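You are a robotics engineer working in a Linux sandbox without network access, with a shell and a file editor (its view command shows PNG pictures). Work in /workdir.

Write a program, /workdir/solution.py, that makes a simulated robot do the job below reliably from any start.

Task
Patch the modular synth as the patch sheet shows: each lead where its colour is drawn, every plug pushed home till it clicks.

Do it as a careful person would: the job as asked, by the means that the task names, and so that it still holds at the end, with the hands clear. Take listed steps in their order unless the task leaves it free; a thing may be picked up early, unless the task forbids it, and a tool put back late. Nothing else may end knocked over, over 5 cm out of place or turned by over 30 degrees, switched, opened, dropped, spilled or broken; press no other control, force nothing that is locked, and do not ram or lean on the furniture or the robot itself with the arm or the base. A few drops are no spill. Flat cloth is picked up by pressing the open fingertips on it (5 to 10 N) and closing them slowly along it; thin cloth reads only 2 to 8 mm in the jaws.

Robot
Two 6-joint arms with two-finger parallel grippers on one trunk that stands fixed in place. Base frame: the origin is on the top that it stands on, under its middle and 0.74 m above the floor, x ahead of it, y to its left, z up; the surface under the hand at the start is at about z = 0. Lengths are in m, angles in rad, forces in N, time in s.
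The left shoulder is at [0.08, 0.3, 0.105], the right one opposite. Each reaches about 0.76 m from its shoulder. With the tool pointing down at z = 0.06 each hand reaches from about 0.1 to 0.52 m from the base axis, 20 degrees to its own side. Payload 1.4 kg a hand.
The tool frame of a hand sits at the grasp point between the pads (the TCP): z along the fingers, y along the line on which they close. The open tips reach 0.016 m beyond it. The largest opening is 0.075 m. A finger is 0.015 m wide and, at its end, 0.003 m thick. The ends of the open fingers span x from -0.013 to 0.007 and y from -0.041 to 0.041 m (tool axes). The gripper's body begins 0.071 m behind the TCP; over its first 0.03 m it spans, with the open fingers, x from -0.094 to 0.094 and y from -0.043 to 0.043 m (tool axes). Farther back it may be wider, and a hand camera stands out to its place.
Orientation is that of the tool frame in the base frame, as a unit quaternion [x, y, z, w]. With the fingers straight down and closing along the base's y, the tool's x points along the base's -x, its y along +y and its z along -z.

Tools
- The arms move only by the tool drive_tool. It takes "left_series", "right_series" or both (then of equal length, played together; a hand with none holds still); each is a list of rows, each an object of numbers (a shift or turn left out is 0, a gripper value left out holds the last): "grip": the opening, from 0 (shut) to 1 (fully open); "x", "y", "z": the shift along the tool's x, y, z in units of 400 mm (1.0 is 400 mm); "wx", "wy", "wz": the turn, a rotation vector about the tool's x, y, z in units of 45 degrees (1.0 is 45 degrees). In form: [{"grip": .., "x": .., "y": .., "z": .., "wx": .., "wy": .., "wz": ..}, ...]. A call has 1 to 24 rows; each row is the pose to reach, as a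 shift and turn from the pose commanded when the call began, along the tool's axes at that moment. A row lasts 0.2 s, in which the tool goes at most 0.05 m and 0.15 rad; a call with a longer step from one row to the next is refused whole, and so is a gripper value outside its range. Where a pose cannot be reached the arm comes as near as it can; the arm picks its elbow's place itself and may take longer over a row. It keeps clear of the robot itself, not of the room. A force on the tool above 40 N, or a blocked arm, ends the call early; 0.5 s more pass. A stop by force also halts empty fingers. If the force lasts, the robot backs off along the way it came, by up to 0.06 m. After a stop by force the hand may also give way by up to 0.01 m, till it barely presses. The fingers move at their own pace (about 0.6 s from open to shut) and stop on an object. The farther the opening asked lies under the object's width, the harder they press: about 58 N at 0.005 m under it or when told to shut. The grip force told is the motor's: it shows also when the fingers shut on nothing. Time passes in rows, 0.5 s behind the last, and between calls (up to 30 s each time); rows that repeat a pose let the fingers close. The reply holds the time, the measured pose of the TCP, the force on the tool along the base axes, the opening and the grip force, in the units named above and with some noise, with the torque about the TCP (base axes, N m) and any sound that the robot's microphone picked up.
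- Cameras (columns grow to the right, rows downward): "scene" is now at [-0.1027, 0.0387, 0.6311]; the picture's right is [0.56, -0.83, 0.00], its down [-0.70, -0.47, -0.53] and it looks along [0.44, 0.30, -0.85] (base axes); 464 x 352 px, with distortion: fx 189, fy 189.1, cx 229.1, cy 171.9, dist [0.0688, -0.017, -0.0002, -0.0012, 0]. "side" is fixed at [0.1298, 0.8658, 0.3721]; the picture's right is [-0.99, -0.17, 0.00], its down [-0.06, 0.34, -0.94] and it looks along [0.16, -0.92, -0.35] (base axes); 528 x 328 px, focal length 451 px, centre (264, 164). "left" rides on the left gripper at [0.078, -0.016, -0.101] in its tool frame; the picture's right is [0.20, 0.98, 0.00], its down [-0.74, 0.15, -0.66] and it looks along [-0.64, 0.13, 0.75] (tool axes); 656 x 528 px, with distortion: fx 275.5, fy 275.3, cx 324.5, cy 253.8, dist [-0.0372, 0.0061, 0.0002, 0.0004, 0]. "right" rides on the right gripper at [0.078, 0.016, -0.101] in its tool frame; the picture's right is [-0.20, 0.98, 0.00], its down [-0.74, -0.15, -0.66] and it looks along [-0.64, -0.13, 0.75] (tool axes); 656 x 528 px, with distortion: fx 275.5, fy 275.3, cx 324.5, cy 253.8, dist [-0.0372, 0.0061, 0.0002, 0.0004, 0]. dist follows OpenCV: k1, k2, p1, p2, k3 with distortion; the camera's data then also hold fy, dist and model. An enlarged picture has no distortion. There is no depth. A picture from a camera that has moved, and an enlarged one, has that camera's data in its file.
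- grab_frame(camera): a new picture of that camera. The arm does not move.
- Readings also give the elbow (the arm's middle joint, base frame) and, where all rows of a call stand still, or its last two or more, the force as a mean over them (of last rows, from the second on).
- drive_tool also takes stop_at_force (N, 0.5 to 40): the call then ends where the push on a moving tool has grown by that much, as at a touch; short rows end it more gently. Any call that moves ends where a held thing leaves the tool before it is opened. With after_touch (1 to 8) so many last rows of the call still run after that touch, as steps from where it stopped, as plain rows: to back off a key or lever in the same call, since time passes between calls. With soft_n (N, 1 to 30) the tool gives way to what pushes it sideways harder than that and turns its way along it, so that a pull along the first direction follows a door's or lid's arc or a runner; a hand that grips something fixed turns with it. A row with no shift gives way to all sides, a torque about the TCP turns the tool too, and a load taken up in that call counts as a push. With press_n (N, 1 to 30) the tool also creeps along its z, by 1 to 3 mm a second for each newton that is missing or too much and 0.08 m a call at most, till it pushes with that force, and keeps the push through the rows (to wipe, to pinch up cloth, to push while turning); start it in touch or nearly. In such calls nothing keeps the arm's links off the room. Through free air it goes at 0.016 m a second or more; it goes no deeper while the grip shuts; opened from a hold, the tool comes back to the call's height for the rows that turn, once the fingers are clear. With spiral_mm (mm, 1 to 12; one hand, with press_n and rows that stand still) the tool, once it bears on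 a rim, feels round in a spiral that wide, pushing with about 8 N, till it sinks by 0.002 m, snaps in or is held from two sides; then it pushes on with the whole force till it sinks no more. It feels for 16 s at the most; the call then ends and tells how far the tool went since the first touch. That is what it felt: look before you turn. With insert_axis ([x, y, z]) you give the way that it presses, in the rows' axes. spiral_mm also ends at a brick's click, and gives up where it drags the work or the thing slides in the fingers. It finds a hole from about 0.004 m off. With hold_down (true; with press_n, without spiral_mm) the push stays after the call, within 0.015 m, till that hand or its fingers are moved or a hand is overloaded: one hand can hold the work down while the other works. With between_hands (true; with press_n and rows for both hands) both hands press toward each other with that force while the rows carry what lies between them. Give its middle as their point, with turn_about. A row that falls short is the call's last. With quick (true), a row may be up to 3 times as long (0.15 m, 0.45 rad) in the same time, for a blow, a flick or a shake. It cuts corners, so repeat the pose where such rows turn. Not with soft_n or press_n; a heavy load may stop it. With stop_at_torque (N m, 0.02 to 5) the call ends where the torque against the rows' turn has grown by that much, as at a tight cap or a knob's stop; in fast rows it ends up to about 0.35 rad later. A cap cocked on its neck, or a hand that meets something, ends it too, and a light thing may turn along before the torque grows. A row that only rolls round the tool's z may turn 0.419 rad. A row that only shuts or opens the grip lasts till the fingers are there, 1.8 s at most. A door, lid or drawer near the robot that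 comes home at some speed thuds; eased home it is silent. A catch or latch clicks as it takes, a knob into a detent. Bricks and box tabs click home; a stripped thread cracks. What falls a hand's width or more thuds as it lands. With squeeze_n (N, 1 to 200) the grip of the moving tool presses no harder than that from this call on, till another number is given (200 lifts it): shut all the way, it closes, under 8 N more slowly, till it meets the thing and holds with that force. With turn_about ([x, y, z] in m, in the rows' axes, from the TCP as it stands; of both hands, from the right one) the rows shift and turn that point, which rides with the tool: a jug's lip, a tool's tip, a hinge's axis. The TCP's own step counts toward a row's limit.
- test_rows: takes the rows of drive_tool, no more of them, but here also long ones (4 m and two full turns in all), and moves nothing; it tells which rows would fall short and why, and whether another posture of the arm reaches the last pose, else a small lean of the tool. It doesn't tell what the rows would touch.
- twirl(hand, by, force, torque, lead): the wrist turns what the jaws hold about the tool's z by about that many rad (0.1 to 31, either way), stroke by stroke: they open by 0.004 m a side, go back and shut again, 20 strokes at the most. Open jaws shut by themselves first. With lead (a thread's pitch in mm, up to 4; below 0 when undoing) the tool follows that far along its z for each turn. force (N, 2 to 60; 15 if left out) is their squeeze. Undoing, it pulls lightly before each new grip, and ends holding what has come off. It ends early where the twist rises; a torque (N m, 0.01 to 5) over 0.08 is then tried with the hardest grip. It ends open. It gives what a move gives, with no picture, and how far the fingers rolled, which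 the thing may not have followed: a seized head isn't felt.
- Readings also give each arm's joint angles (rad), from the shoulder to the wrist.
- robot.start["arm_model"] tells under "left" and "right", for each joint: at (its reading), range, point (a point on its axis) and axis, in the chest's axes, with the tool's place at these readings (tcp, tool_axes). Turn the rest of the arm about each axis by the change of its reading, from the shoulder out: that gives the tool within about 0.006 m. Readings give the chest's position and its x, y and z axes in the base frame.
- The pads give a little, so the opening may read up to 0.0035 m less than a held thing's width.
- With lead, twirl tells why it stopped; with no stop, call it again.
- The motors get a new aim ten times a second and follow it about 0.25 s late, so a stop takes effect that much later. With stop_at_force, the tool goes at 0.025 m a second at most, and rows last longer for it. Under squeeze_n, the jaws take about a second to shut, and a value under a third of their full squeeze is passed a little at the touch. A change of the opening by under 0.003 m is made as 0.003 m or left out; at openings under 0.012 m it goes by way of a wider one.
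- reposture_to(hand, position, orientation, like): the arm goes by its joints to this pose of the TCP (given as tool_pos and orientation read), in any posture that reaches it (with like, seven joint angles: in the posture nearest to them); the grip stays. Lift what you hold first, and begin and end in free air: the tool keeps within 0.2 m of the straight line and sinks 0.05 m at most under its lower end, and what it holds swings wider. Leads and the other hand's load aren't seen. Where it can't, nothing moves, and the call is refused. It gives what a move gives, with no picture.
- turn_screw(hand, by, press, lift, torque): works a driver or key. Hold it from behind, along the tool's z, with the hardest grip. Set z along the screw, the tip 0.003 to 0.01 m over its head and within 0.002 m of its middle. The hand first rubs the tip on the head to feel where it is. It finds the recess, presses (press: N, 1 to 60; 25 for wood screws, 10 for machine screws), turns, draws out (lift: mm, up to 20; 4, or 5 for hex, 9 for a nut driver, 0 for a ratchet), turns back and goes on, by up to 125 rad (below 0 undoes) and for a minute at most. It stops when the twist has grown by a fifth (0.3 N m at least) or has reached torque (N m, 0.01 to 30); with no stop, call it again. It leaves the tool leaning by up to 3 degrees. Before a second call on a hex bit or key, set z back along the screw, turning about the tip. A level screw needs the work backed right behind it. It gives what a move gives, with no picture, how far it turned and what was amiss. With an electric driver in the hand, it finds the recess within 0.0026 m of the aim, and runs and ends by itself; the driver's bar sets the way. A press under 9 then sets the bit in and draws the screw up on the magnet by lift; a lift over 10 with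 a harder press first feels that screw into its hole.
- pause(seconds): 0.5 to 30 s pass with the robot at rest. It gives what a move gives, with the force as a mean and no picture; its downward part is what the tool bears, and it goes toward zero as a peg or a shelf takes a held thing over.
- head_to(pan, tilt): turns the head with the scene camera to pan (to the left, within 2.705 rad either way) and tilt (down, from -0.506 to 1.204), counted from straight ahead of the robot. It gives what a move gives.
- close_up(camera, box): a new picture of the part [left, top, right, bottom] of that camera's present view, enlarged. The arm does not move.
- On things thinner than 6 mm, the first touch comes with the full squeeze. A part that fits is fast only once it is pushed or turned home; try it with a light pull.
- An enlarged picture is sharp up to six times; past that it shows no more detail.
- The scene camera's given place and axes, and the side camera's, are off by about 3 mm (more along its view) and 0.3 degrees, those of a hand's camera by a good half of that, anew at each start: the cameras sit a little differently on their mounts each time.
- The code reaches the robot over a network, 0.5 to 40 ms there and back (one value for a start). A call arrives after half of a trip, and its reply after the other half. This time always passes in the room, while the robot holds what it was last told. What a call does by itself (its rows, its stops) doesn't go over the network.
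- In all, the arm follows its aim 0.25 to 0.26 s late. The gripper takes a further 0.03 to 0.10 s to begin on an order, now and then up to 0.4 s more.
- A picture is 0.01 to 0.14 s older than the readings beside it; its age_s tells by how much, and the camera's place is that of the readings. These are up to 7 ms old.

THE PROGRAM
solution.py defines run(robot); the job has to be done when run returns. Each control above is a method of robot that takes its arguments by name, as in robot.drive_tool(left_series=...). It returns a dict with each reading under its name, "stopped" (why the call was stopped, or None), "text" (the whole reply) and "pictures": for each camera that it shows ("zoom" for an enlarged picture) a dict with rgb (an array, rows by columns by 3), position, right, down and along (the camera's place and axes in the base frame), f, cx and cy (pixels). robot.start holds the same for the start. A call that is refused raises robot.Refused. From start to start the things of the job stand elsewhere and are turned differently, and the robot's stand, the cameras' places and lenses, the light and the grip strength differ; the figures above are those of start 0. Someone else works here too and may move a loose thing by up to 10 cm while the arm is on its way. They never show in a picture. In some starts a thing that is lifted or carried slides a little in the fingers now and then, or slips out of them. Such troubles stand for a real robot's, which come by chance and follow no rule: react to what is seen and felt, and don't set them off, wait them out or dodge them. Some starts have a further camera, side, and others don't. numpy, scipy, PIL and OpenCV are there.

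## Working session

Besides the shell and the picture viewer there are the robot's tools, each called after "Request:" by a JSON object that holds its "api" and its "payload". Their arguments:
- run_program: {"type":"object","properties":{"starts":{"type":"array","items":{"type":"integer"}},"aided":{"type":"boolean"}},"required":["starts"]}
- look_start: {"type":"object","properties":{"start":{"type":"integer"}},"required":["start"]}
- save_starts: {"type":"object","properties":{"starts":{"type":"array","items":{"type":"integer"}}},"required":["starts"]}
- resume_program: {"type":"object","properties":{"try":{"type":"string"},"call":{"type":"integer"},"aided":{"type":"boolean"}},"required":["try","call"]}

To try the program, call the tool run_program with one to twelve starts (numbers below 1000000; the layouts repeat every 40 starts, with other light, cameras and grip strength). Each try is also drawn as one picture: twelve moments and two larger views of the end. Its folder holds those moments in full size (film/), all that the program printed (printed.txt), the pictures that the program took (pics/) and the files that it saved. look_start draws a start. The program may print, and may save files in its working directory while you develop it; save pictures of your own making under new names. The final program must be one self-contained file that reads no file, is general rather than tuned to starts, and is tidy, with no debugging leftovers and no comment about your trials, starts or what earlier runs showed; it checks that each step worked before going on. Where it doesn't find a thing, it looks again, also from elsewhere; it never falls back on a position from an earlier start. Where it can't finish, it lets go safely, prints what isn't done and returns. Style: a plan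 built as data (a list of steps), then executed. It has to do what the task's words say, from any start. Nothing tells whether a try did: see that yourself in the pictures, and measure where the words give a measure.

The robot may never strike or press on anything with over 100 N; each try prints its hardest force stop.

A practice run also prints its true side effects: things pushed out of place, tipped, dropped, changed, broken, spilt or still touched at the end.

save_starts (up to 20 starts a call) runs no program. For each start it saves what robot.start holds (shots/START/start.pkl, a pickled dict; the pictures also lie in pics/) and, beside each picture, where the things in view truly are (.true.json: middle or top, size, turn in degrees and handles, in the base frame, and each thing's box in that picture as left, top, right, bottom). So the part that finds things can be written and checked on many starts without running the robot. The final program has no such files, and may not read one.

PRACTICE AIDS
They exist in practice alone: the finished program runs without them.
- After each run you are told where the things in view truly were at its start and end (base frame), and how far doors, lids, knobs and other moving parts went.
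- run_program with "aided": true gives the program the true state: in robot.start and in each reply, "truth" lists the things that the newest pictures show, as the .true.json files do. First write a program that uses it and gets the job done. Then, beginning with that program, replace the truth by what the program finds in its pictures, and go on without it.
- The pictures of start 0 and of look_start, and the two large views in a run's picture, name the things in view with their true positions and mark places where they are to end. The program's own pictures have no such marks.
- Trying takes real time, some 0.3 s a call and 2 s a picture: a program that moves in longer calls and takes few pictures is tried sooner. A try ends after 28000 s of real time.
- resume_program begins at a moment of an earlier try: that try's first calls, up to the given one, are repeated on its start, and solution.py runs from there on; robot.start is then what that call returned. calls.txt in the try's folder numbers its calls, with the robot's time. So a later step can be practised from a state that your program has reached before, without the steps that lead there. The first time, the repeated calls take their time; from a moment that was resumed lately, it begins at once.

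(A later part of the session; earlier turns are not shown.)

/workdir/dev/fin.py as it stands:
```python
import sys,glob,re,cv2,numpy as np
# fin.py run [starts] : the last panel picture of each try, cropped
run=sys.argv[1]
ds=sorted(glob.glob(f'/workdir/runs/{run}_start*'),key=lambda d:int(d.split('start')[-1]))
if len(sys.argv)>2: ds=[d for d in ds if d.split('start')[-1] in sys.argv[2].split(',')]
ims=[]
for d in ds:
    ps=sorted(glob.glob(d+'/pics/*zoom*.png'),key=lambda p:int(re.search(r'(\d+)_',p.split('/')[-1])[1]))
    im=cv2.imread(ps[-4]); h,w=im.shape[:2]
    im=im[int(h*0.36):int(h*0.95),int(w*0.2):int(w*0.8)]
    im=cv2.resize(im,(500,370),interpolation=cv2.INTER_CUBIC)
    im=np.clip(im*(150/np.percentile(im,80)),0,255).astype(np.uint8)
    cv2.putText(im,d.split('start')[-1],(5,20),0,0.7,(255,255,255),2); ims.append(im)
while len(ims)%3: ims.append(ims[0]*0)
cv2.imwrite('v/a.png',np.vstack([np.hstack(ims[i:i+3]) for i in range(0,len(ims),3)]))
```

Request:
{"api": "run_program", "payload": {"starts": [104,105,106,107,268,109,110,111,112,113,114,115]}}

```text
start 104: the program ran to its end; ended at 888 s after 823 calls; force stops 0; side effects: none; picture: runs/066_start104/film.png
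truly, at the start (base frame, m): yellow synth lead middle [0.266, 0.423, 0.003]; yellow patch plug middle [0.24, 0.321, 0.006], turned 156.0 degrees; yellow patch plug middle [0.277, 0.319, 0.006], turned 37.0 degrees; red synth lead middle [0.246, -0.049, 0.002]; red patch plug middle [0.225, 0.038, 0.006], turned 178.0 degrees; red patch plug middle [0.262, 0.043, 0.006], turned 17.0 degrees; blue synth lead middle [0.294, 0.046, 0.002]; blue patch plug middle [0.3, 0.152, 0.006], turned -23.0 degrees; blue patch plug middle [0.33, 0.129, 0.006], turned -22.0 degrees; green synth lead middle [0.346, 0.334, 0.003]; green patch plug middle [0.319, 0.232, 0.006], turned 79.0 degrees; green patch plug middle [0.356, 0.229, 0.006], turned 162.0 degrees; sequencer knob middle [0.458, 0.278, 0.103], turned to 135.0 degrees (shut 0.0, open 270.0); oscillator knob middle [0.46, 0.222, 0.103], turned to 0.0 degrees (shut 0.0, open 270.0); black piano key middle [0.448, -0.27, 0.014], turned -89.0 degrees; black piano key middle [0.443, -0.229, 0.014], turned -90.0 degrees
truly, at the end (base frame, m): yellow synth lead middle [0.341, 0.269, 0.112]; yellow patch plug middle [0.43, 0.232, 0.079], turned -100.0 degrees; yellow patch plug middle [0.428, 0.288, 0.079], turned -54.0 degrees; red synth lead middle [0.329, 0.207, 0.071]; red patch plug middle [0.406, 0.178, 0.053], turned -115.0 degrees; red patch plug middle [0.405, 0.207, 0.053], turned 126.0 degrees; blue synth lead middle [0.393, 0.141, 0.058]; blue patch plug middle [0.435, 0.098, 0.079], turned 142.0 degrees; blue patch plug middle [0.433, 0.154, 0.079], turned 125.0 degrees; green synth lead middle [0.332, 0.104, 0.059]; green patch plug middle [0.407, 0.151, 0.053], turned -54.0 degrees; green patch plug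 middle [0.41, 0.053, 0.053], turned -62.0 degrees; white piano key middle [0.309, -0.264, 0.008], turned -91.0 degrees; white piano key middle [0.309, -0.213, 0.008], turned -90.0 degrees; white piano key middle [0.308, -0.162, 0.008], turned -90.0 degrees; white piano key middle [0.306, -0.111, 0.008], turned -90.0 degrees
truly, parts that move: sequencer knob turns from 0 (shut) to 270 (open) degrees: 135 at the start, 135 to 135 on the way, 135 at the end; oscillator knob turns from 0 (shut) to 270 (open) degrees: 0 at the start, 0 to 0 on the way, 0 at the end; filter knob turns from 0 (shut) to 270 (open) degrees: 270 at the start, 270 to 270 on the way, 270 at the end; wobbler knob turns from 0 (shut) to 270 (open) degrees: 135 at the start, 135 to 135 on the way, 135 at the end; output knob turns from 0 (shut) to 270 (open) degrees: 0 at the start, 0 to 0 on the way, 0 at the end
All leads are patched.

start 105: the program ran to its end; ended at 1061 s after 980 calls; force stops 0; side effects: none; picture: runs/066_start105/film.png
truly, at the start (base frame, m): yellow synth lead middle [0.274, 0.339, 0.003]; yellow patch plug middle [0.227, 0.244, 0.006], turned 145.0 degrees; yellow patch plug middle [0.263, 0.234, 0.006], turned 25.0 degrees; red synth lead middle [0.224, 0.04, 0.003]; red patch plug middle [0.189, 0.139, 0.006], turned 178.0 degrees; red patch plug middle [0.227, 0.145, 0.006], turned 32.0 degrees; blue synth lead middle [0.407, -0.069, 0.002]; blue patch plug middle [0.43, -0.003, 0.006], turned 54.0 degrees; blue patch plug middle [0.467, 0.006, 0.006], turned 42.0 degrees; green synth lead middle [0.342, 0.266, 0.003]; green patch plug middle [0.302, 0.168, 0.006], turned 72.0 degrees; green patch plug middle [0.339, 0.16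, 0.006], turned 155.0 degrees; sequencer knob middle [0.461, 0.313, 0.103], turned to 135.0 degrees (shut 0.0, open 270.0); oscillator knob middle [0.462, 0.258, 0.103], turned to 0.0 degrees (shut 0.0, open 270.0); filter knob middle [0.463, 0.202, 0.103], turned to 270.0 degrees (shut 0.0, open 270.0); black piano key middle [0.448, -0.27, 0.014], turned -89.0 degrees
truly, at the end (base frame, m): yellow synth lead middle [0.366, 0.304, 0.055]; yellow patch plug middle [0.432, 0.268, 0.079], turned -90.0 degrees; yellow patch plug middle [0.431, 0.324, 0.079], turned -54.0 degrees; red synth lead middle [0.318, 0.24, 0.085]; red patch plug middle [0.408, 0.214, 0.053], turned 165.0 degrees; red patch plug middle [0.407, 0.243, 0.053], turned 109.0 degrees; blue synth lead middle [0.37, 0.152, 0.083]; blue patch plug middle [0.433, 0.19, 0.079], turned 107.0 degrees; blue patch plug middle [0.435, 0.134, 0.079], turned 22.0 degrees; green synth lead middle [0.331, 0.152, 0.078]; green patch plug middle [0.41, 0.089, 0.053], turned -109.0 degrees; green patch plug middle [0.408, 0.187, 0.053], turned -57.0 degrees; white piano key middle [0.309, -0.213, 0.008], turned -90.0 degrees; white piano key middle [0.309, -0.264, 0.008], turned -91.0 degrees; white piano key middle [0.308, -0.162, 0.008], turned -90.0 degrees; white piano key middle [0.306, -0.111, 0.008], turned -90.0 degrees
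truly, parts that move: sequencer knob turns from 0 (shut) to 270 (open) degrees: 135 at the start, 135 to 135 on the way, 135 at the end; oscillator knob turns from 0 (shut) to 270 (open) degrees: 0 at the start, 0 to 0 on the way, 0 at the end; filter knob turns from 0 (shut) to 270 (open) degrees: 270 at the start, 270 to 270 on the way, 270 at the end; wobbler knob turns from 0 (shut) to 270 (open) degrees: 135 at the start, 135 to 135 on the way, 135 at the end; output knob turns from 0 (shut) to 270 (open) degrees: 0 at the start, 0 to 0 on the way, 0 at the end
blue into wobbler sine: the left hand's opening reads 1.4 mm: it has no proper hold
blue into wobbler sine: the left hand's opening reads 0.0 mm: it has no proper hold
blue into wobbler sine: the plug lay where it can't be gripped and has been raked out first
blue into wobbler sine: the plug lay badly and has been pulled out by its cable first
All leads are patched.

start 106: the program ran to its end; ended at 942 s after 875 calls; force stops 0; side effects: none; picture: runs/066_start106/film.png
truly, at the start (base frame, m): yellow synth lead middle [0.251, 0.306, 0.003]; yellow patch plug middle [0.209, 0.209, 0.006], turned 148.0 degrees; yellow patch plug middle [0.246, 0.2, 0.006], turned 27.0 degrees; red synth lead middle [0.187, -0.039, 0.003]; red patch plug middle [0.221, 0.06, 0.006], turned 139.0 degrees; red patch plug middle [0.254, 0.042, 0.006], turned -7.0 degrees; blue synth lead middle [0.294, 0.055, 0.003]; blue patch plug middle [0.295, 0.16, 0.006], turned 3.0 degrees; blue patch plug middle [0.333, 0.153, 0.006], turned 53.0 degrees; green synth lead middle [0.292, 0.397, 0.003]; green patch plug middle [0.317, 0.294, 0.006], turned 104.0 degrees; green patch plug middle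 [0.351, 0.309, 0.006], turned -170.0 degrees; oscillator knob middle [0.466, 0.286, 0.103], turned to 0.0 degrees (shut 0.0, open 270.0); sequencer knob middle [0.466, 0.342, 0.103], turned to 135.0 degrees (shut 0.0, open 270.0); filter knob middle [0.466, 0.23, 0.103], turned to 270.0 degrees (shut 0.0, open 270.0); modular synth middle [0.462, 0.23, 0.063], turned -90.0 degrees
truly, at the end (base frame, m): yellow synth lead middle [0.379, 0.32, 0.057]; yellow patch plug middle [0.437, 0.297, 0.079], turned -97.0 degrees; yellow patch plug middle [0.437, 0.353, 0.079], turned -59.0 degrees; red synth lead middle [0.321, 0.27, 0.076]; red patch plug middle [0.411, 0.244, 0.053], turned 126.0 degrees; red patch plug middle [0.411, 0.273, 0.053], turned 104.0 degrees; blue synth lead middle [0.379, 0.191, 0.062]; blue patch plug middle [0.436, 0.163, 0.079], turned -122.0 degrees; blue patch plug middle [0.436, 0.219, 0.079], turned 133.0 degrees; green synth lead middle [0.325, 0.163, 0.059]; green patch plug middle [0.41, 0.118, 0.053], turned -91.0 degrees; green patch plug middle [0.411, 0.217, 0.053], turned -63.0 degrees; white piano key middle [0.309, -0.264, 0.008], turned -91.0 degrees; white piano key middle [0.309, -0.213, 0.008], turned -90.0 degrees; white piano key middle [0.308, -0.162, 0.008], turned -90.0 degrees; sequencer knob middle [0.467, 0.342, 0.103], turned to 135.0 degrees (shut 0.0, open 270.0)
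truly, parts that move: oscillator knob turns from 0 (shut) to 270 (open) degrees: 0 at the start, 0 to 0 on the way, 0 at the end; sequencer knob turns from 0 (shut) to 270 (open) degrees: 135 at the start, 135 to 135 on the way, 135 at the end; filter knob turns from 0 (shut) to 270 (open) degrees: 270 at the start, 270 to 270 on the way, 270 at the end; output knob turns from 0 (shut) to 270 (open) degrees: 0 at the start, 0 to 0 on the way, 0 at the end; wobbler knob turns from 0 (shut) to 270 (open) degrees: 135 at the start, 135 to 135 on the way, 135 at the end
red into filter in: something holds the left hand back
All leads are patched.

start 107: the program ran to its end; ended at 843 s after 780 calls; force stops 0; side effects: none; picture: runs/066_start107/film.png
truly, at the start (base frame, m): yellow synth lead middle [0.247, 0.422, 0.003]; yellow patch plug middle [0.237, 0.317, 0.006], turned 165.0 degrees; yellow patch plug middle [0.275, 0.32, 0.006], turned 88.0 degrees; red synth lead middle [0.259, 0.118, 0.003]; red patch plug middle [0.193, 0.199, 0.006], turned -155.0 degrees; red patch plug middle [0.225, 0.219, 0.006], turned 44.0 degrees; blue synth lead middle [0.361, -0.013, 0.003]; blue patch plug middle [0.311, 0.079, 0.006], turned 36.0 degrees; blue patch plug middle [0.347, 0.091, 0.006], turned 83.0 degrees; green synth lead middle [0.3, 0.308, 0.003]; green patch plug middle [0.284, 0.203, 0.006], turned 67.0 degrees; green patch plug middle [0.321, 0.206, 0.006], turned 177.0 degrees; sequencer knob middle [0.447, 0.309, 0.103], turned to 135.0 degrees (shut 0.0, open 270.0); oscillator knob middle [0.452, 0.254, 0.103], turned to 0.0 degrees (shut 0.0, open 270.0); filter knob middle [0.457, 0.198, 0.103], turned to 270.0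 degrees (shut 0.0, open 270.0); black piano key middle [0.448, -0.27, 0.014], turned -89.0 degrees
truly, at the end (base frame, m): yellow synth lead middle [0.33, 0.294, 0.114]; yellow patch plug middle [0.422, 0.262, 0.079], turned -93.0 degrees; yellow patch plug middle [0.417, 0.318, 0.079], turned -57.0 degrees; red synth lead middle [0.331, 0.207, 0.046]; red patch plug middle [0.401, 0.207, 0.053], turned 138.0 degrees; red patch plug middle [0.398, 0.236, 0.053], turned 126.0 degrees; blue synth lead middle [0.385, 0.154, 0.058]; blue patch plug middle [0.433, 0.129, 0.079], turned 142.0 degrees; blue patch plug middle [0.429, 0.185, 0.079], turned 120.0 degrees; green synth lead middle [0.32, 0.135, 0.071]; green patch plug middle [0.412, 0.082, 0.053], turned -87.0 degrees; green patch plug middle [0.403, 0.18, 0.053], turned -57.0 degrees; white piano key middle [0.309, -0.264, 0.008], turned -91.0 degrees; white piano key middle [0.309, -0.213, 0.008], turned -90.0 degrees; white piano key middle [0.308, -0.162, 0.008], turned -90.0 degrees; sequencer knob middle [0.447, 0.309, 0.103], turned to 135.0 degrees (shut 0.0, open 270.0)
truly, parts that move: sequencer knob turns from 0 (shut) to 270 (open) degrees: 135 at the start, 135 to 135 on the way, 135 at the end; oscillator knob turns from 0 (shut) to 270 (open) degrees: 0 at the start, 0 to 0 on the way, 0 at the end; filter knob turns from 0 (shut) to 270 (open) degrees: 270 at the start, 270 to 270 on the way, 270 at the end; wobbler knob turns from 0 (shut) to 270 (open) degrees: 135 at the start, 135 to 135 on the way, 135 at the end; output knob turns from 0 (shut) to 270 (open) degrees: 0 at the start, 0 to 0 on the way, 0 at the end
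All leads are patched.

start 268: the program ran to its end; ended at 916 s after 868 calls; force stops 0; side effects: none; picture: runs/066_start268/film.png
truly, at the start (base frame, m): yellow synth lead middle [0.273, 0.423, 0.003]; yellow patch plug middle [0.238, 0.324, 0.006], turned 152.0 degrees; yellow patch plug middle [0.276, 0.318, 0.006], turned 32.0 degrees; red synth lead middle [0.19, -0.037, 0.003]; red patch plug middle [0.2, 0.068, 0.006], turned 153.0 degrees; red patch plug middle [0.237, 0.058, 0.006], turned 7.0 degrees; blue synth lead middle [0.266, -0.034, 0.003]; blue patch plug middle [0.301, 0.065, 0.006], turned -15.0 degrees; blue patch plug middle [0.334, 0.047, 0.006], turned 35.0 degrees; green synth lead middle [0.365, 0.288, 0.002]; green patch plug middle [0.295, 0.209, 0.006], turned -23.0 degrees; green patch plug middle [0.327, 0.189, 0.006], turned 105.0 degrees; sequencer knob middle [0.454, 0.316, 0.103], turned to 135.0 degrees (shut 0.0, open 270.0); oscillator knob middle [0.453, 0.26, 0.103], turned to 0.0 degrees (shut 0.0, open 270.0); filter knob middle [0.452, 0.204, 0.103], turned to 270.0 degrees (shut 0.0, open 270.0); modular synth middle [0.449, 0.204, 0.063], turned -91.0 degrees
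truly, at the end (base frame, m): yellow synth lead middle [0.359, 0.306, 0.058]; yellow patch plug middle [0.419, 0.268, 0.079], turned -98.0 degrees; yellow patch plug middle [0.418, 0.324, 0.079], turned -55.0 degrees; red synth lead middle [0.311, 0.213, 0.065]; red patch plug middle [0.394, 0.214, 0.053], turned 91.0 degrees; red patch plug middle [0.393, 0.243, 0.053], turned 108.0 degrees; blue synth lead middle [0.363, 0.178, 0.062]; blue patch plug middle [0.42, 0.134, 0.079], turned 54.0 degrees; blue patch plug middle [0.42, 0.19, 0.079], turned 126.0 degrees; green synth lead middle [0.326, 0.106, 0.088]; green patch plug middle [0.394, 0.187, 0.053], turned -39.0 degrees; green patch plug middle [0.395, 0.089, 0.053], turned 34.0 degrees; white piano key middle [0.309, -0.213, 0.008], turned -90.0 degrees; white piano key middle [0.309, -0.264, 0.008], turned -91.0 degrees; white piano key middle [0.308, -0.162, 0.008], turned -90.0 degrees; sequencer knob middle [0.448, 0.313, 0.103], turned to 135.3 degrees (shut 0.0, open 270.0)
truly, parts that move: sequencer knob turns from 0 (shut) to 270 (open) degrees: 135 at the start, 135 to 135.3 on the way, 135.3 at the end; oscillator knob turns from 0 (shut) to 270 (open) degrees: 0 at the start, 0 to 0 on the way, 0 at the end; filter knob turns from 0 (shut) to 270 (open) degrees: 270 at the start, 270 to 270 on the way, 270 at the end; wobbler knob turns from 0 (shut) to 270 (open) degrees: 135 at the start, 135 to 135 on the way, 135 at the end; output knob turns from 0 (shut) to 270 (open) degrees: 0 at the start, 0 to 0 on the way, 0 at the end
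green into filter out: something holds the left hand back
green into filter out: something holds the left hand back
All leads are patched.

start 109: the program ran to its end; ended at 841 s after 777 calls; force stops 0; side effects: none; picture: runs/066_start109/film.png
truly, at the start (base frame, m): yellow synth lead middle [0.233, 0.428, 0.003]; yellow patch plug middle [0.232, 0.323, 0.006], turned 170.0 degrees; yellow patch plug middle [0.269, 0.329, 0.006], turned 50.0 degrees; red synth lead middle [0.265, 0.092, 0.003]; red patch plug middle [0.194, 0.17, 0.006], turned -167.0 degrees; red patch plug middle [0.227, 0.19, 0.006], turned 63.0 degrees; blue synth lead middle [0.248, 0.009, 0.004]; blue patch plug middle [0.29, 0.108, 0.009], turned -129.0 degrees; blue patch plug middle [0.334, 0.073, 0.006], turned 179.0 degrees; green synth lead middle [0.306, 0.323, 0.003]; green patch plug middle [0.286, 0.22, 0.006], turned 80.0 degrees; green patch plug middle [0.324, 0.219, 0.006], turned 166.0 degrees; sequencer knob middle [0.448, 0.277, 0.103], turned to 135.0 degrees (shut 0.0, open 270.0); oscillator knob middle [0.448, 0.221, 0.103], turned to 0.0 degrees (shut 0.0, open 270.0); black piano key middle [0.448, -0.27, 0.014], turned -89.0 degrees; black piano key middle [0.443, -0.229, 0.014], turned -90.0 degrees
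truly, at the end (base frame, m): yellow synth lead middle [0.33, 0.27, 0.113]; yellow patch plug middle [0.419, 0.232, 0.079], turned -95.0 degrees; yellow patch plug middle [0.418, 0.288, 0.079], turned -52.0 degrees; red synth lead middle [0.31, 0.215, 0.066]; red patch plug middle [0.394, 0.178, 0.053], turned 111.0 degrees; red patch plug middle [0.393, 0.207, 0.053], turned 123.0 degrees; blue synth lead middle [0.37, 0.111, 0.063]; blue patch plug middle [0.42, 0.098, 0.079], turned -111.0 degrees; blue patch plug middle [0.419, 0.154, 0.079], turned 124.0 degrees; green synth lead middle [0.327, 0.123, 0.052]; green patch plug middle [0.395, 0.053, 0.053], turned 162.0 degrees; green patch plug middle [0.394, 0.151, 0.053], turned -58.0 degrees; white piano key middle [0.309, -0.264, 0.008], turned -91.0 degrees; white piano key middle [0.309, -0.213, 0.008], turned -90.0 degrees; white piano key middle [0.308, -0.162, 0.008], turned -90.0 degrees; white piano key middle [0.306, -0.111, 0.008], turned -90.0 degrees
truly, parts that move: sequencer knob turns from 0 (shut) to 270 (open) degrees: 135 at the start, 135 to 135 on the way, 135 at the end; oscillator knob turns from 0 (shut) to 270 (open) degrees: 0 at the start, 0 to 0 on the way, 0 at the end; filter knob turns from 0 (shut) to 270 (open) degrees: 270 at the start, 270 to 270 on the way, 270 at the end; wobbler knob turns from 0 (shut) to 270 (open) degrees: 135 at the start, 135 to 135 on the way, 135 at the end; output knob turns from 0 (shut) to 270 (open) degrees: 0 at the start, 0 to 0 on the way, 0 at the end
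All leads are patched.

start 110: the program ran to its end; ended at 867 s after 793 calls; force stops 0; side effects: none; picture: runs/066_start110/film.png
truly, at the start (base frame, m): yellow synth lead middle [0.281, 0.307, 0.003]; yellow patch plug middle [0.226, 0.217, 0.006], turned 140.0 degrees; yellow patch plug middle [0.262, 0.204, 0.006], turned 20.0 degrees; red synth lead middle [0.262, -0.04, 0.003]; red patch plug middle [0.278, 0.052, 0.006], turned 175.0 degrees; red patch plug middle [0.316, 0.053, 0.006], turned 12.0 degrees; blue synth lead middle [0.322, 0.041, 0.003]; blue patch plug middle [0.328, 0.146, 0.006], turned 1.0 degrees; blue patch plug middle [0.365, 0.137, 0.006], turned 57.0 degrees; green synth lead middle [0.383, 0.397, 0.003]; green patch plug middle [0.319, 0.313, 0.006], turned 53.0 degrees; green patch plug middle [0.353, 0.296, 0.006], turned 139.0 degrees; sequencer knob middle [0.466, 0.261, 0.103], turned to 135.0 degrees (shut 0.0, open 270.0); oscillator knob middle [0.466, 0.206, 0.103], turned to 0.0 degrees (shut 0.0, open 270.0); black piano key middle [0.448, -0.27, 0.014], turned -89.0 degrees; black piano key middle [0.443, -0.229, 0.014], turned -90.0 degrees
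truly, at the end (base frame, m): yellow synth lead middle [0.348, 0.256, 0.114]; yellow patch plug middle [0.437, 0.217, 0.079], turned -95.0 degrees; yellow patch plug middle [0.437, 0.273, 0.079], turned -58.0 degrees; red synth lead middle [0.343, 0.212, 0.052]; red patch plug middle [0.411, 0.192, 0.053], turned 115.0 degrees; red patch plug middle [0.411, 0.164, 0.053], turned 84.0 degrees; blue synth lead middle [0.38, 0.128, 0.063]; blue patch plug middle [0.436, 0.139, 0.079], turned 108.0 degrees; blue patch plug middle [0.435, 0.083, 0.079], turned -82.0 degrees; green synth lead middle [0.322, 0.099, 0.074]; green patch plug middle [0.41, 0.038, 0.053], turned -84.0 degrees; green patch plug middle [0.41, 0.137, 0.053], turned -72.0 degrees; white piano key middle [0.309, -0.264, 0.008], turned -91.0 degrees; white piano key middle [0.309, -0.213, 0.008], turned -90.0 degrees; white piano key middle [0.308, -0.162, 0.008], turned -90.0 degrees; white piano key middle [0.306, -0.111, 0.008], turned -90.0 degrees
truly, parts that move: sequencer knob turns from 0 (shut) to 270 (open) degrees: 135 at the start, 135 to 135 on the way, 135 at the end; oscillator knob turns from 0 (shut) to 270 (open) degrees: 0 at the start, 0 to 0 on the way, 0 at the end; filter knob turns from 0 (shut) to 270 (open) degrees: 270 at the start, 270 to 270 on the way, 270 at the end; output knob turns from 0 (shut) to 270 (open) degrees: 0 at the start, 0 to 0 on the way, 0 at the end; wobbler knob turns from 0 (shut) to 270 (open) degrees: 135 at the start, 135 to 135 on the way, 135 at the end
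All leads are patched.

start 111: the program ran to its end; ended at 879 s after 829 calls; force stops 0; side effects: none; picture: runs/066_start111/film.png
truly, at the start (base frame, m): yellow synth lead middle [0.229, 0.339, 0.003]; yellow patch plug middle [0.228, 0.234, 0.006], turned 171.0 degrees; yellow patch plug middle [0.265, 0.24, 0.006], turned 51.0 degrees; red synth lead middle [0.297, 0.017, 0.003]; red patch plug middle [0.228, 0.101, 0.006], turned -163.0 degrees; red patch plug middle [0.264, 0.114, 0.006], turned -170.0 degrees; blue synth lead middle [0.37, -0.002, 0.003]; blue patch plug middle [0.343, 0.096, 0.006], turned 12.0 degrees; blue patch plug middle [0.354, 0.102, 0.006], turned -169.0 degrees; green synth lead middle [0.316, 0.318, 0.003]; green patch plug middle [0.326, 0.213, 0.006], turned 99.0 degrees; green patch plug middle [0.362, 0.224, 0.006], turned -177.0 degrees; sequencer knob middle [0.465, 0.252, 0.103], turned to 135.0 degrees (shut 0.0, open 270.0); oscillator knob middle [0.464, 0.196, 0.103], turned to 0.0 degrees (shut 0.0, open 270.0); black piano key middle [0.448, -0.27, 0.014], turned -89.0 degrees; black piano key middle [0.443, -0.229, 0.014], turned -90.0 degrees
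truly, at the end (base frame, m): yellow synth lead middle [0.347, 0.248, 0.107]; yellow patch plug middle [0.435, 0.208, 0.079], turned -110.0 degrees; yellow patch plug middle [0.436, 0.263, 0.079], turned -61.0 degrees; red synth lead middle [0.321, 0.185, 0.068]; red patch plug middle [0.409, 0.154, 0.053], turned 125.0 degrees; red patch plug middle [0.409, 0.183, 0.053], turned 122.0 degrees; blue synth lead middle [0.393, 0.145, 0.076]; blue patch plug middle [0.434, 0.129, 0.079], turned 94.0 degrees; blue patch plug middle [0.433, 0.073, 0.079], turned -75.0 degrees; green synth lead middle [0.325, 0.079, 0.072]; green patch plug middle [0.408, 0.127, 0.053], turned -75.0 degrees; green patch plug middle [0.406, 0.029, 0.053], turned -43.0 degrees; white piano key middle [0.309, -0.264, 0.008], turned -91.0 degrees; white piano key middle [0.309, -0.213, 0.008], turned -90.0 degrees; white piano key middle [0.308, -0.162, 0.008], turned -90.0 degrees; white piano key middle [0.306, -0.111, 0.008], turned -90.0 degrees
truly, parts that move: sequencer knob turns from 0 (shut) to 270 (open) degrees: 135 at the start, 135 to 135 on the way, 135 at the end; oscillator knob turns from 0 (shut) to 270 (open) degrees: 0 at the start, 0 to 0 on the way, 0 at the end; filter knob turns from 0 (shut) to 270 (open) degrees: 270 at the start, 270 to 270 on the way, 270 at the end; wobbler knob turns from 0 (shut) to 270 (open) degrees: 135 at the start, 135 to 135 on the way, 135 at the end; output knob turns from 0 (shut) to 270 (open) degrees: 0 at the start, 0 to 0 on the way, 0 at the end
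blue into filter cutoff: the left hand's opening reads 0.0 mm: it has no proper hold
All leads are patched.

start 112: the program ran to its end; ended at 916 s after 868 calls; force stops 0; side effects: none; picture: runs/066_start112/film.png
truly, at the start (base frame, m): yellow synth lead middle [0.207, 0.367, 0.003]; yellow patch plug middle [0.225, 0.263, 0.006], turned -179.0 degrees; yellow patch plug middle [0.26, 0.276, 0.006], turned 61.0 degrees; red synth lead middle [0.238, -0.008, 0.003]; red patch plug middle [0.204, 0.092, 0.006], turned 177.0 degrees; red patch plug middle [0.242, 0.097, 0.006], turned 31.0 degrees; blue synth lead middle [0.328, -0.041, 0.002]; blue patch plug middle [0.296, 0.053, 0.006], turned 66.0 degrees; blue patch plug middle [0.332, 0.062, 0.006], turned 42.0 degrees; green synth lead middle [0.293, 0.293, 0.003]; green patch plug middle [0.267, 0.191, 0.006], turned 76.0 degrees; green patch plug middle [0.305, 0.188, 0.006], turned 163.0 degrees; oscillator knob middle [0.442, 0.261, 0.103], turned to 0.0 degrees (shut 0.0, open 270.0); sequencer knob middle [0.446, 0.317, 0.103], turned to 135.0 degrees (shut 0.0, open 270.0); filter knob middle [0.439, 0.205, 0.103], turned to 270.0 degrees (shut 0.0, open 270.0); modular synth middle [0.436, 0.205, 0.063], turned -93.0 degrees
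truly, at the end (base frame, m): yellow synth lead middle [0.359, 0.285, 0.056]; yellow patch plug middle [0.417, 0.329, 0.079], turned -63.0 degrees; yellow patch plug middle [0.414, 0.274, 0.079], turned -22.0 degrees; red synth lead middle [0.299, 0.26, 0.072]; red patch plug middle [0.385, 0.222, 0.053], turned 80.0 degrees; red patch plug middle [0.387, 0.251, 0.053], turned 100.0 degrees; blue synth lead middle [0.356, 0.177, 0.062]; blue patch plug middle [0.409, 0.196, 0.079], turned 109.0 degrees; blue patch plug middle [0.406, 0.14, 0.079], turned -80.0 degrees; green synth lead middle [0.303, 0.159, 0.048]; green patch plug middle [0.383, 0.195, 0.053], turned -77.0 degrees; green patch plug middle [0.378, 0.097, 0.053], turned -27.0 degrees; white piano key middle [0.309, -0.264, 0.008], turned -91.0 degrees; white piano key middle [0.309, -0.213, 0.008], turned -90.0 degrees; white piano key middle [0.308, -0.162, 0.008], turned -90.0 degrees; white piano key middle [0.306, -0.111, 0.008], turned -90.0 degrees
truly, parts that move: oscillator knob turns from 0 (shut) to 270 (open) degrees: 0 at the start, 0 to 0 on the way, 0 at the end; sequencer knob turns from 0 (shut) to 270 (open) degrees: 135 at the start, 135 to 135 on the way, 135 at the end; filter knob turns from 0 (shut) to 270 (open) degrees: 270 at the start, 270 to 270 on the way, 270 at the end; output knob turns from 0 (shut) to 270 (open) degrees: 0 at the start, 0 to 0 on the way, 0 at the end; wobbler knob turns from 0 (shut) to 270 (open) degrees: 135 at the start, 135 to 135 on the way, 135 at the end
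yellow into oscillator pitch: the left hand's opening reads 0.0 mm: it has no proper hold
All leads are patched.

start 113: the program ran to its end; ended at 850 s after 818 calls; force stops 0; side effects: none; picture: runs/066_start113/film.png
truly, at the start (base frame, m): yellow synth lead middle [0.235, 0.341, 0.003]; yellow patch plug middle [0.181, 0.25, 0.006], turned 140.0 degrees; yellow patch plug middle [0.216, 0.237, 0.006], turned 20.0 degrees; red synth lead middle [0.269, 0.047, 0.007]; red patch plug middle [0.23, 0.143, 0.006], turned -168.0 degrees; red patch plug middle [0.266, 0.151, 0.006], turned -169.0 degrees; blue synth lead middle [0.283, -0.021, 0.003]; blue patch plug middle [0.288, 0.084, 0.006], turned 141.0 degrees; blue patch plug middle [0.325, 0.075, 0.006], turned 52.0 degrees; green synth lead middle [0.355, 0.335, 0.003]; green patch plug middle [0.289, 0.253, 0.006], turned 55.0 degrees; green patch plug middle [0.322, 0.234, 0.006], turned 138.0 degrees; sequencer knob middle [0.46, 0.246, 0.103], turned to 135.0 degrees (shut 0.0, open 270.0); oscillator knob middle [0.456, 0.19, 0.103], turned to 0.0 degrees (shut 0.0, open 270.0); black piano key middle [0.448, -0.27, 0.014], turned -89.0 degrees; black piano key middle [0.443, -0.229, 0.014], turned -90.0 degrees
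truly, at the end (base frame, m): yellow synth lead middle [0.341, 0.246, 0.112]; yellow patch plug middle [0.428, 0.203, 0.079], turned -98.0 degrees; yellow patch plug middle [0.431, 0.258, 0.079], turned -61.0 degrees; red synth lead middle [0.323, 0.2, 0.082]; red patch plug middle [0.399, 0.151, 0.053], turned 142.0 degrees; red patch plug middle [0.401, 0.18, 0.053], turned 120.0 degrees; blue synth lead middle [0.365, 0.106, 0.058]; blue patch plug middle [0.419, 0.069, 0.079], turned -128.0 degrees; blue patch plug middle [0.423, 0.125, 0.079], turned 126.0 degrees; green synth lead middle [0.314, 0.086, 0.066]; green patch plug middle [0.397, 0.124, 0.053], turned -80.0 degrees; green patch plug middle [0.391, 0.026, 0.053], turned -52.0 degrees; white piano key middle [0.309, -0.264, 0.008], turned -91.0 degrees; white piano key middle [0.309, -0.213, 0.008], turned -90.0 degrees; white piano key middle [0.308, -0.162, 0.008], turned -90.0 degrees; white piano key middle [0.306, -0.111, 0.008], turned -90.0 degrees
truly, parts that move: sequencer knob turns from 0 (shut) to 270 (open) degrees: 135 at the start, 135 to 135 on the way, 135 at the end; oscillator knob turns from 0 (shut) to 270 (open) degrees: 0 at the start, 0 to 0 on the way, 0 at the end; filter knob turns from 0 (shut) to 270 (open) degrees: 270 at the start, 270 to 270 on the way, 270 at the end; wobbler knob turns from 0 (shut) to 270 (open) degrees: 135 at the start, 135 to 135 on the way, 135 at the end; output knob turns from 0 (shut) to 270 (open) degrees: 0 at the start, 0 to 0 on the way, 0 at the end
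All leads are patched.

start 114: the program ran to its end; ended at 915 s after 857 calls; force stops 1, the hardest at 43 N; side effects: none; picture: runs/066_start114/film.png
truly, at the start (base frame, m): yellow synth lead middle [0.198, 0.402, 0.003]; yellow patch plug middle [0.211, 0.297, 0.006], turned 178.0 degrees; yellow patch plug middle [0.247, 0.309, 0.006], turned 58.0 degrees; red synth lead middle [0.244, 0.068, 0.003]; red patch plug middle [0.193, 0.159, 0.006], turned -179.0 degrees; red patch plug middle [0.23, 0.173, 0.006], turned 30.0 degrees; blue synth lead middle [0.262, 0.0, 0.004]; blue patch plug middle [0.291, 0.102, 0.006], turned 164.0 degrees; blue patch plug middle [0.324, 0.085, 0.006], turned 153.0 degrees; green synth lead middle [0.348, 0.287, 0.003]; green patch plug middle [0.297, 0.199, 0.006], turned 21.0 degrees; green patch plug middle [0.33, 0.181, 0.006], turned 144.0 degrees; sequencer knob middle [0.446, 0.288, 0.103], turned to 135.0 degrees (shut 0.0, open 270.0); oscillator knob middle [0.447, 0.232, 0.103], turned to 0.0 degrees (shut 0.0, open 270.0); black piano key middle [0.448, -0.27, 0.014], turned -89.0 degrees; filter knob middle [0.447, 0.176, 0.103], turned to 270.0 degrees (shut 0.0, open 270.0)
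truly, at the end (base frame, m): yellow synth lead middle [0.36, 0.281, 0.059]; yellow patch plug middle [0.417, 0.243, 0.079], turned -101.0 degrees; yellow patch plug middle [0.417, 0.299, 0.079], turned -58.0 degrees; red synth lead middle [0.341, 0.186, 0.046]; red patch plug middle [0.392, 0.189, 0.053], turned -62.0 degrees; red patch plug middle [0.392, 0.218, 0.053], turned 106.0 degrees; blue synth lead middle [0.371, 0.145, 0.056]; blue patch plug middle [0.419, 0.109, 0.079], turned -116.0 degrees; blue patch plug middle [0.418, 0.165, 0.079], turned 121.0 degrees; green synth lead middle [0.322, 0.117, 0.049]; green patch plug middle [0.393, 0.162, 0.053], turned -59.0 degrees; green patch plug middle [0.394, 0.064, 0.053], turned -41.0 degrees; white piano key middle [0.309, -0.264, 0.008], turned -91.0 degrees; white piano key middle [0.309, -0.213, 0.008], turned -90.0 degrees; white piano key middle [0.308, -0.162, 0.008], turned -90.0 degrees; sequencer knob middle [0.446, 0.288, 0.103], turned to 135.0 degrees (shut 0.0, open 270.0)
truly, parts that move: sequencer knob turns from 0 (shut) to 270 (open) degrees: 135 at the start, 135 to 135 on the way, 135 at the end; oscillator knob turns from 0 (shut) to 270 (open) degrees: 0 at the start, 0 to 0 on the way, 0 at the end; filter knob turns from 0 (shut) to 270 (open) degrees: 270 at the start, 270 to 270 on the way, 270 at the end; wobbler knob turns from 0 (shut) to 270 (open) degrees: 135 at the start, 135 to 135 on the way, 135 at the end; output knob turns from 0 (shut) to 270 (open) degrees: 0 at the start, 0 to 0 on the way, 0 at the end
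All leads are patched.

start 115: the program ran to its end; ended at 909 s after 851 calls; force stops 1, the hardest at 40 N; side effects: none; picture: runs/066_start115/film.png
truly, at the start (base frame, m): yellow synth lead middle [0.277, 0.357, 0.003]; yellow patch plug middle [0.218, 0.27, 0.006], turned 153.0 degrees; yellow patch plug middle [0.252, 0.255, 0.006], turned 159.0 degrees; red synth lead middle [0.191, 0.044, 0.003]; red patch plug middle [0.212, 0.147, 0.006], turned 147.0 degrees; red patch plug middle [0.247, 0.133, 0.006], turned 1.0 degrees; blue synth lead middle [0.305, 0.05, 0.003]; blue patch plug middle [0.297, 0.154, 0.006], turned 8.0 degrees; blue patch plug middle [0.334, 0.151, 0.006], turned 54.0 degrees; green synth lead middle [0.322, 0.331, 0.004]; green patch plug middle [0.304, 0.227, 0.006], turned 1.0 degrees; green patch plug middle [0.341, 0.227, 0.006], turned 2.0 degrees; sequencer knob middle [0.454, 0.307, 0.103], turned to 135.0 degrees (shut 0.0, open 270.0); oscillator knob middle [0.449, 0.251, 0.103], turned to 0.0 degrees (shut 0.0, open 270.0); filter knob middle [0.445, 0.195, 0.103], turned to 270.0 degrees (shut 0.0, open 270.0); black piano key middle [0.448, -0.27, 0.014], turned -89.0 degrees
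truly, at the end (base frame, m): yellow synth lead middle [0.364, 0.296, 0.059]; yellow patch plug middle [0.421, 0.264, 0.079], turned -118.0 degrees; yellow patch plug middle [0.425, 0.32, 0.079], turned -69.0 degrees; red synth lead middle [0.365, 0.224, 0.053]; red patch plug middle [0.391, 0.213, 0.053], turned 106.0 degrees; red patch plug middle [0.393, 0.242, 0.053], turned 99.0 degrees; blue synth lead middle [0.361, 0.173, 0.058]; blue patch plug middle [0.415, 0.186, 0.079], turned 120.0 degrees; blue patch plug middle [0.41, 0.131, 0.079], turned -61.0 degrees; green synth lead middle [0.308, 0.151, 0.047]; green patch plug middle [0.389, 0.186, 0.053], turned -66.0 degrees; green patch plug middle [0.381, 0.088, 0.053], turned -18.0 degrees; white piano key middle [0.309, -0.264, 0.008], turned -91.0 degrees; white piano key middle [0.309, -0.213, 0.008], turned -90.0 degrees; white piano key middle [0.308, -0.162, 0.008], turned -90.0 degrees; white piano key middle [0.306, -0.111, 0.008], turned -90.0 degrees
truly, parts that move: sequencer knob turns from 0 (shut) to 270 (open) degrees: 135 at the start, 135 to 135 on the way, 135 at the end; oscillator knob turns from 0 (shut) to 270 (open) degrees: 0 at the start, 0 to 0 on the way, 0 at the end; filter knob turns from 0 (shut) to 270 (open) degrees: 270 at the start, 270 to 270 on the way, 270 at the end; output knob turns from 0 (shut) to 270 (open) degrees: 0 at the start, 0 to 0 on the way, 0 at the end; wobbler knob turns from 0 (shut) to 270 (open) degrees: 135 at the start, 135 to 135 on the way, 135 at the end
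blue into wobbler sine: the left arm was stopped: stopped in row 2 (left hand): the force on the tool passed its limit at 40 N (the readings are from after the stop); the commanded pose is now the measured one
green into output in: the left hand's opening reads 0.0 mm: it has no proper hold
All leads are patched.
```

```bash
cd /workdir/dev; python3 fin.py 066; md5sum /workdir/solution.py /workdir/runs/066_start104/solution.py; ls /workdir/runs/066_start115; python3 - <<'E'
import glob,re,json
# which plug stood where: spacing of each pair from the true end positions printed for the tries
E
grep -n "force\|stop" /workdir/runs/066_start115/calls.txt | head; grep -n "stop" /workdir/runs/066_start114/calls.txt | head
```

```text
3669b4f18ad12d9b28ab74ea54f96a93  /workdir/solution.py
3669b4f18ad12d9b28ab74ea54f96a93  /workdir/runs/066_start104/solution.py
calls.txt
film
film.png
pics
printed.txt
solution.py
```

View /workdir/dev/v/a.png

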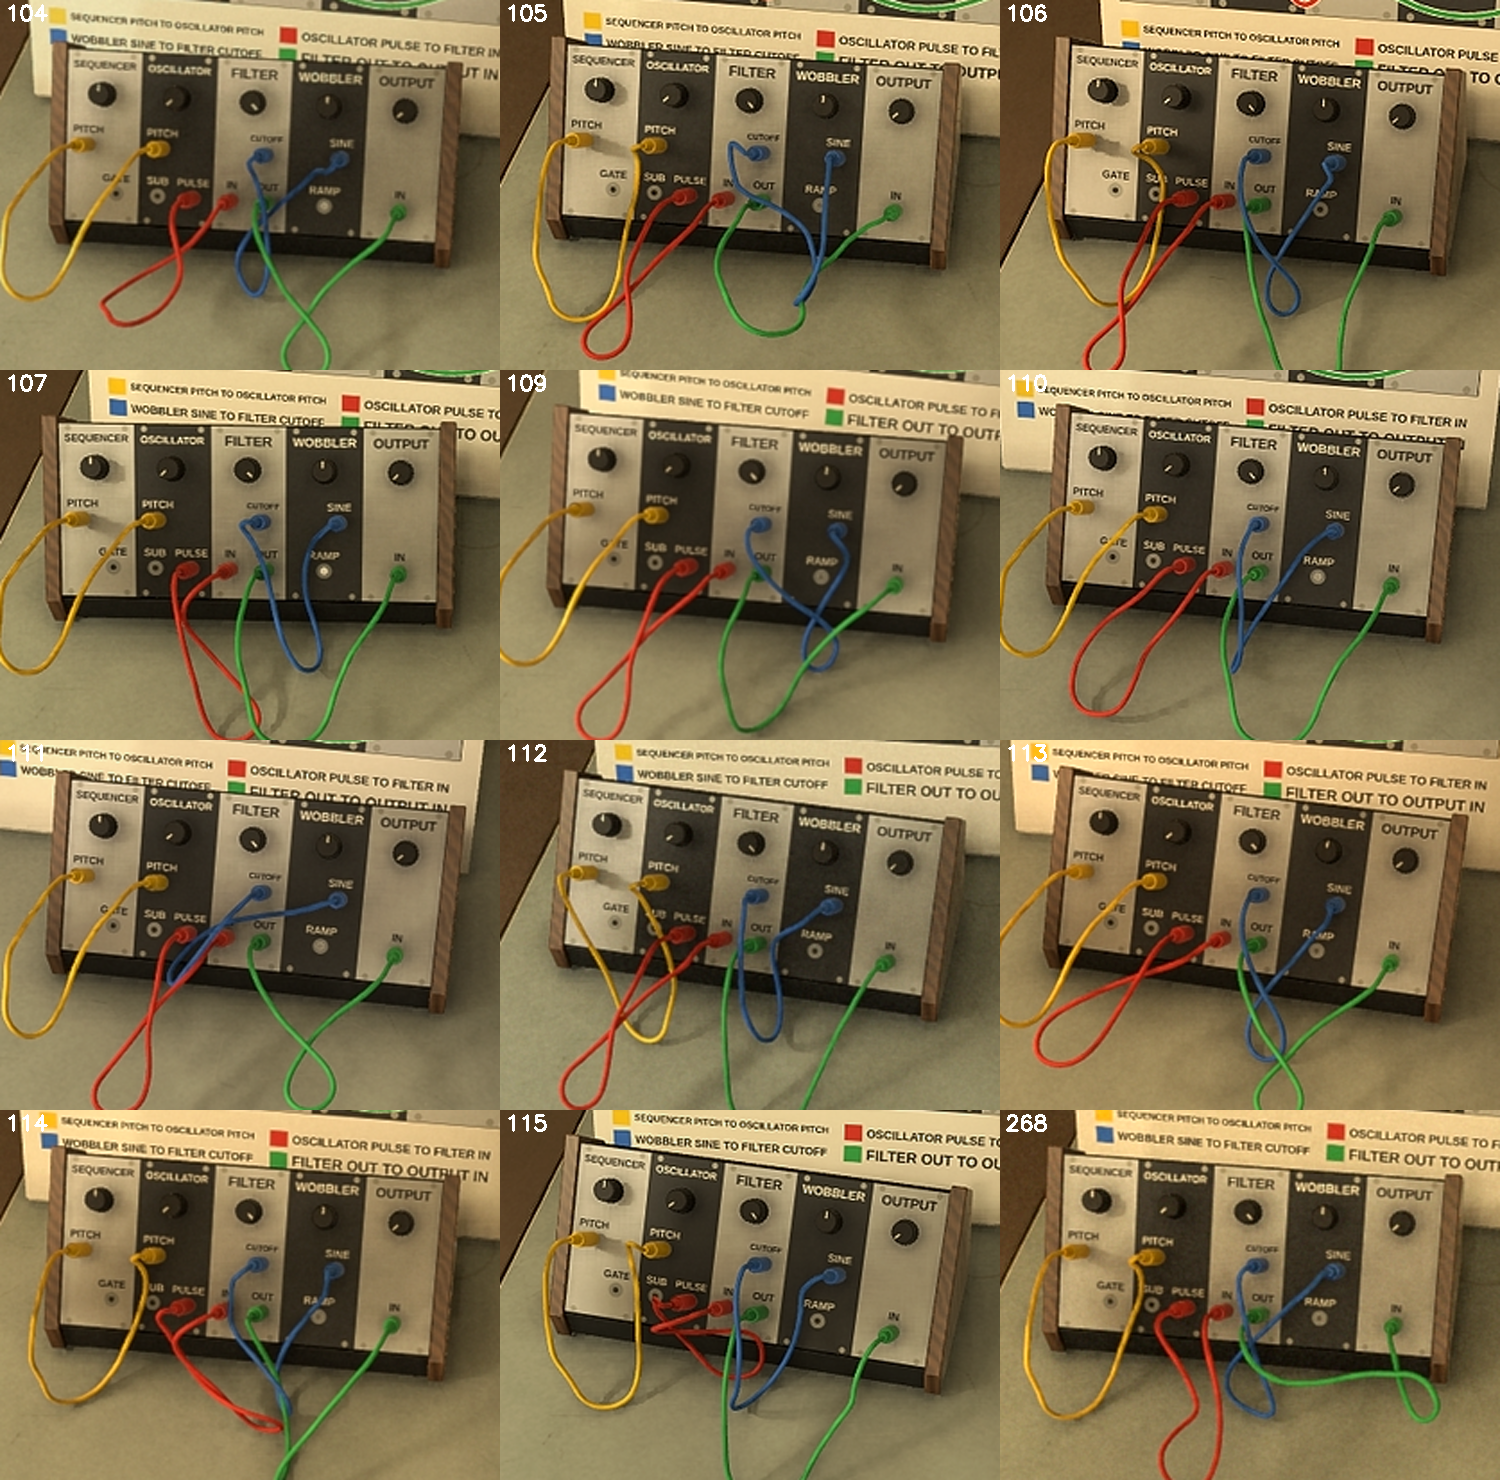

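```bash
cd /workdir; md5sum solution.py dev/sol_066.py; wc -l solution.py; python3 -c "import ast;ast.parse(open('solution.py').read());print('ok')"; ls -d */ | head -100; cat dev/fin.py
```

```text
3669b4f18ad12d9b28ab74ea54f96a93  solution.py
3669b4f18ad12d9b28ab74ea54f96a93  dev/sol_066.py
1675 solution.py
ok
dev/
pics/
runs/
shots/
src/
start0/
import sys,glob,re,cv2,numpy as np
# fin.py run [starts] : the last panel picture of each try, cropped
run=sys.argv[1]
ds=sorted(glob.glob(f'/workdir/runs/{run}_start*'),key=lambda d:int(d.split('start')[-1]))
if len(sys.argv)>2: ds=[d for d in ds if d.split('start')[-1] in sys.argv[2].split(',')]
ims=[]
for d in ds:
    ps=sorted(glob.glob(d+'/pics/*zoom*.png'),key=lambda p:int(re.search(r'(\d+)_',p.split('/')[-1])[1]))
    im=cv2.imread(ps[-4]); h,w=im.shape[:2]
    im=im[int(h*0.36):int(h*0.95),int(w*0.2):int(w*0.8)]
    im=cv2.resize(im,(500,370),interpolation=cv2.INTER_CUBIC)
    im=np.clip(im*(150/np.percentile(im,80)),0,255).astype(np.uint8)
    cv2.putText(im,d.split('start')[-1],(5,20),0,0.7,(255,255,255),2); ims.append(im)
while len(ims)%3: ims.append(ims[0]*0)
cv2.imwrite('v/a.png',np.vstack([np.hstack(ims[i:i+3]) for i in range(0,len(ims),3)]))
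```

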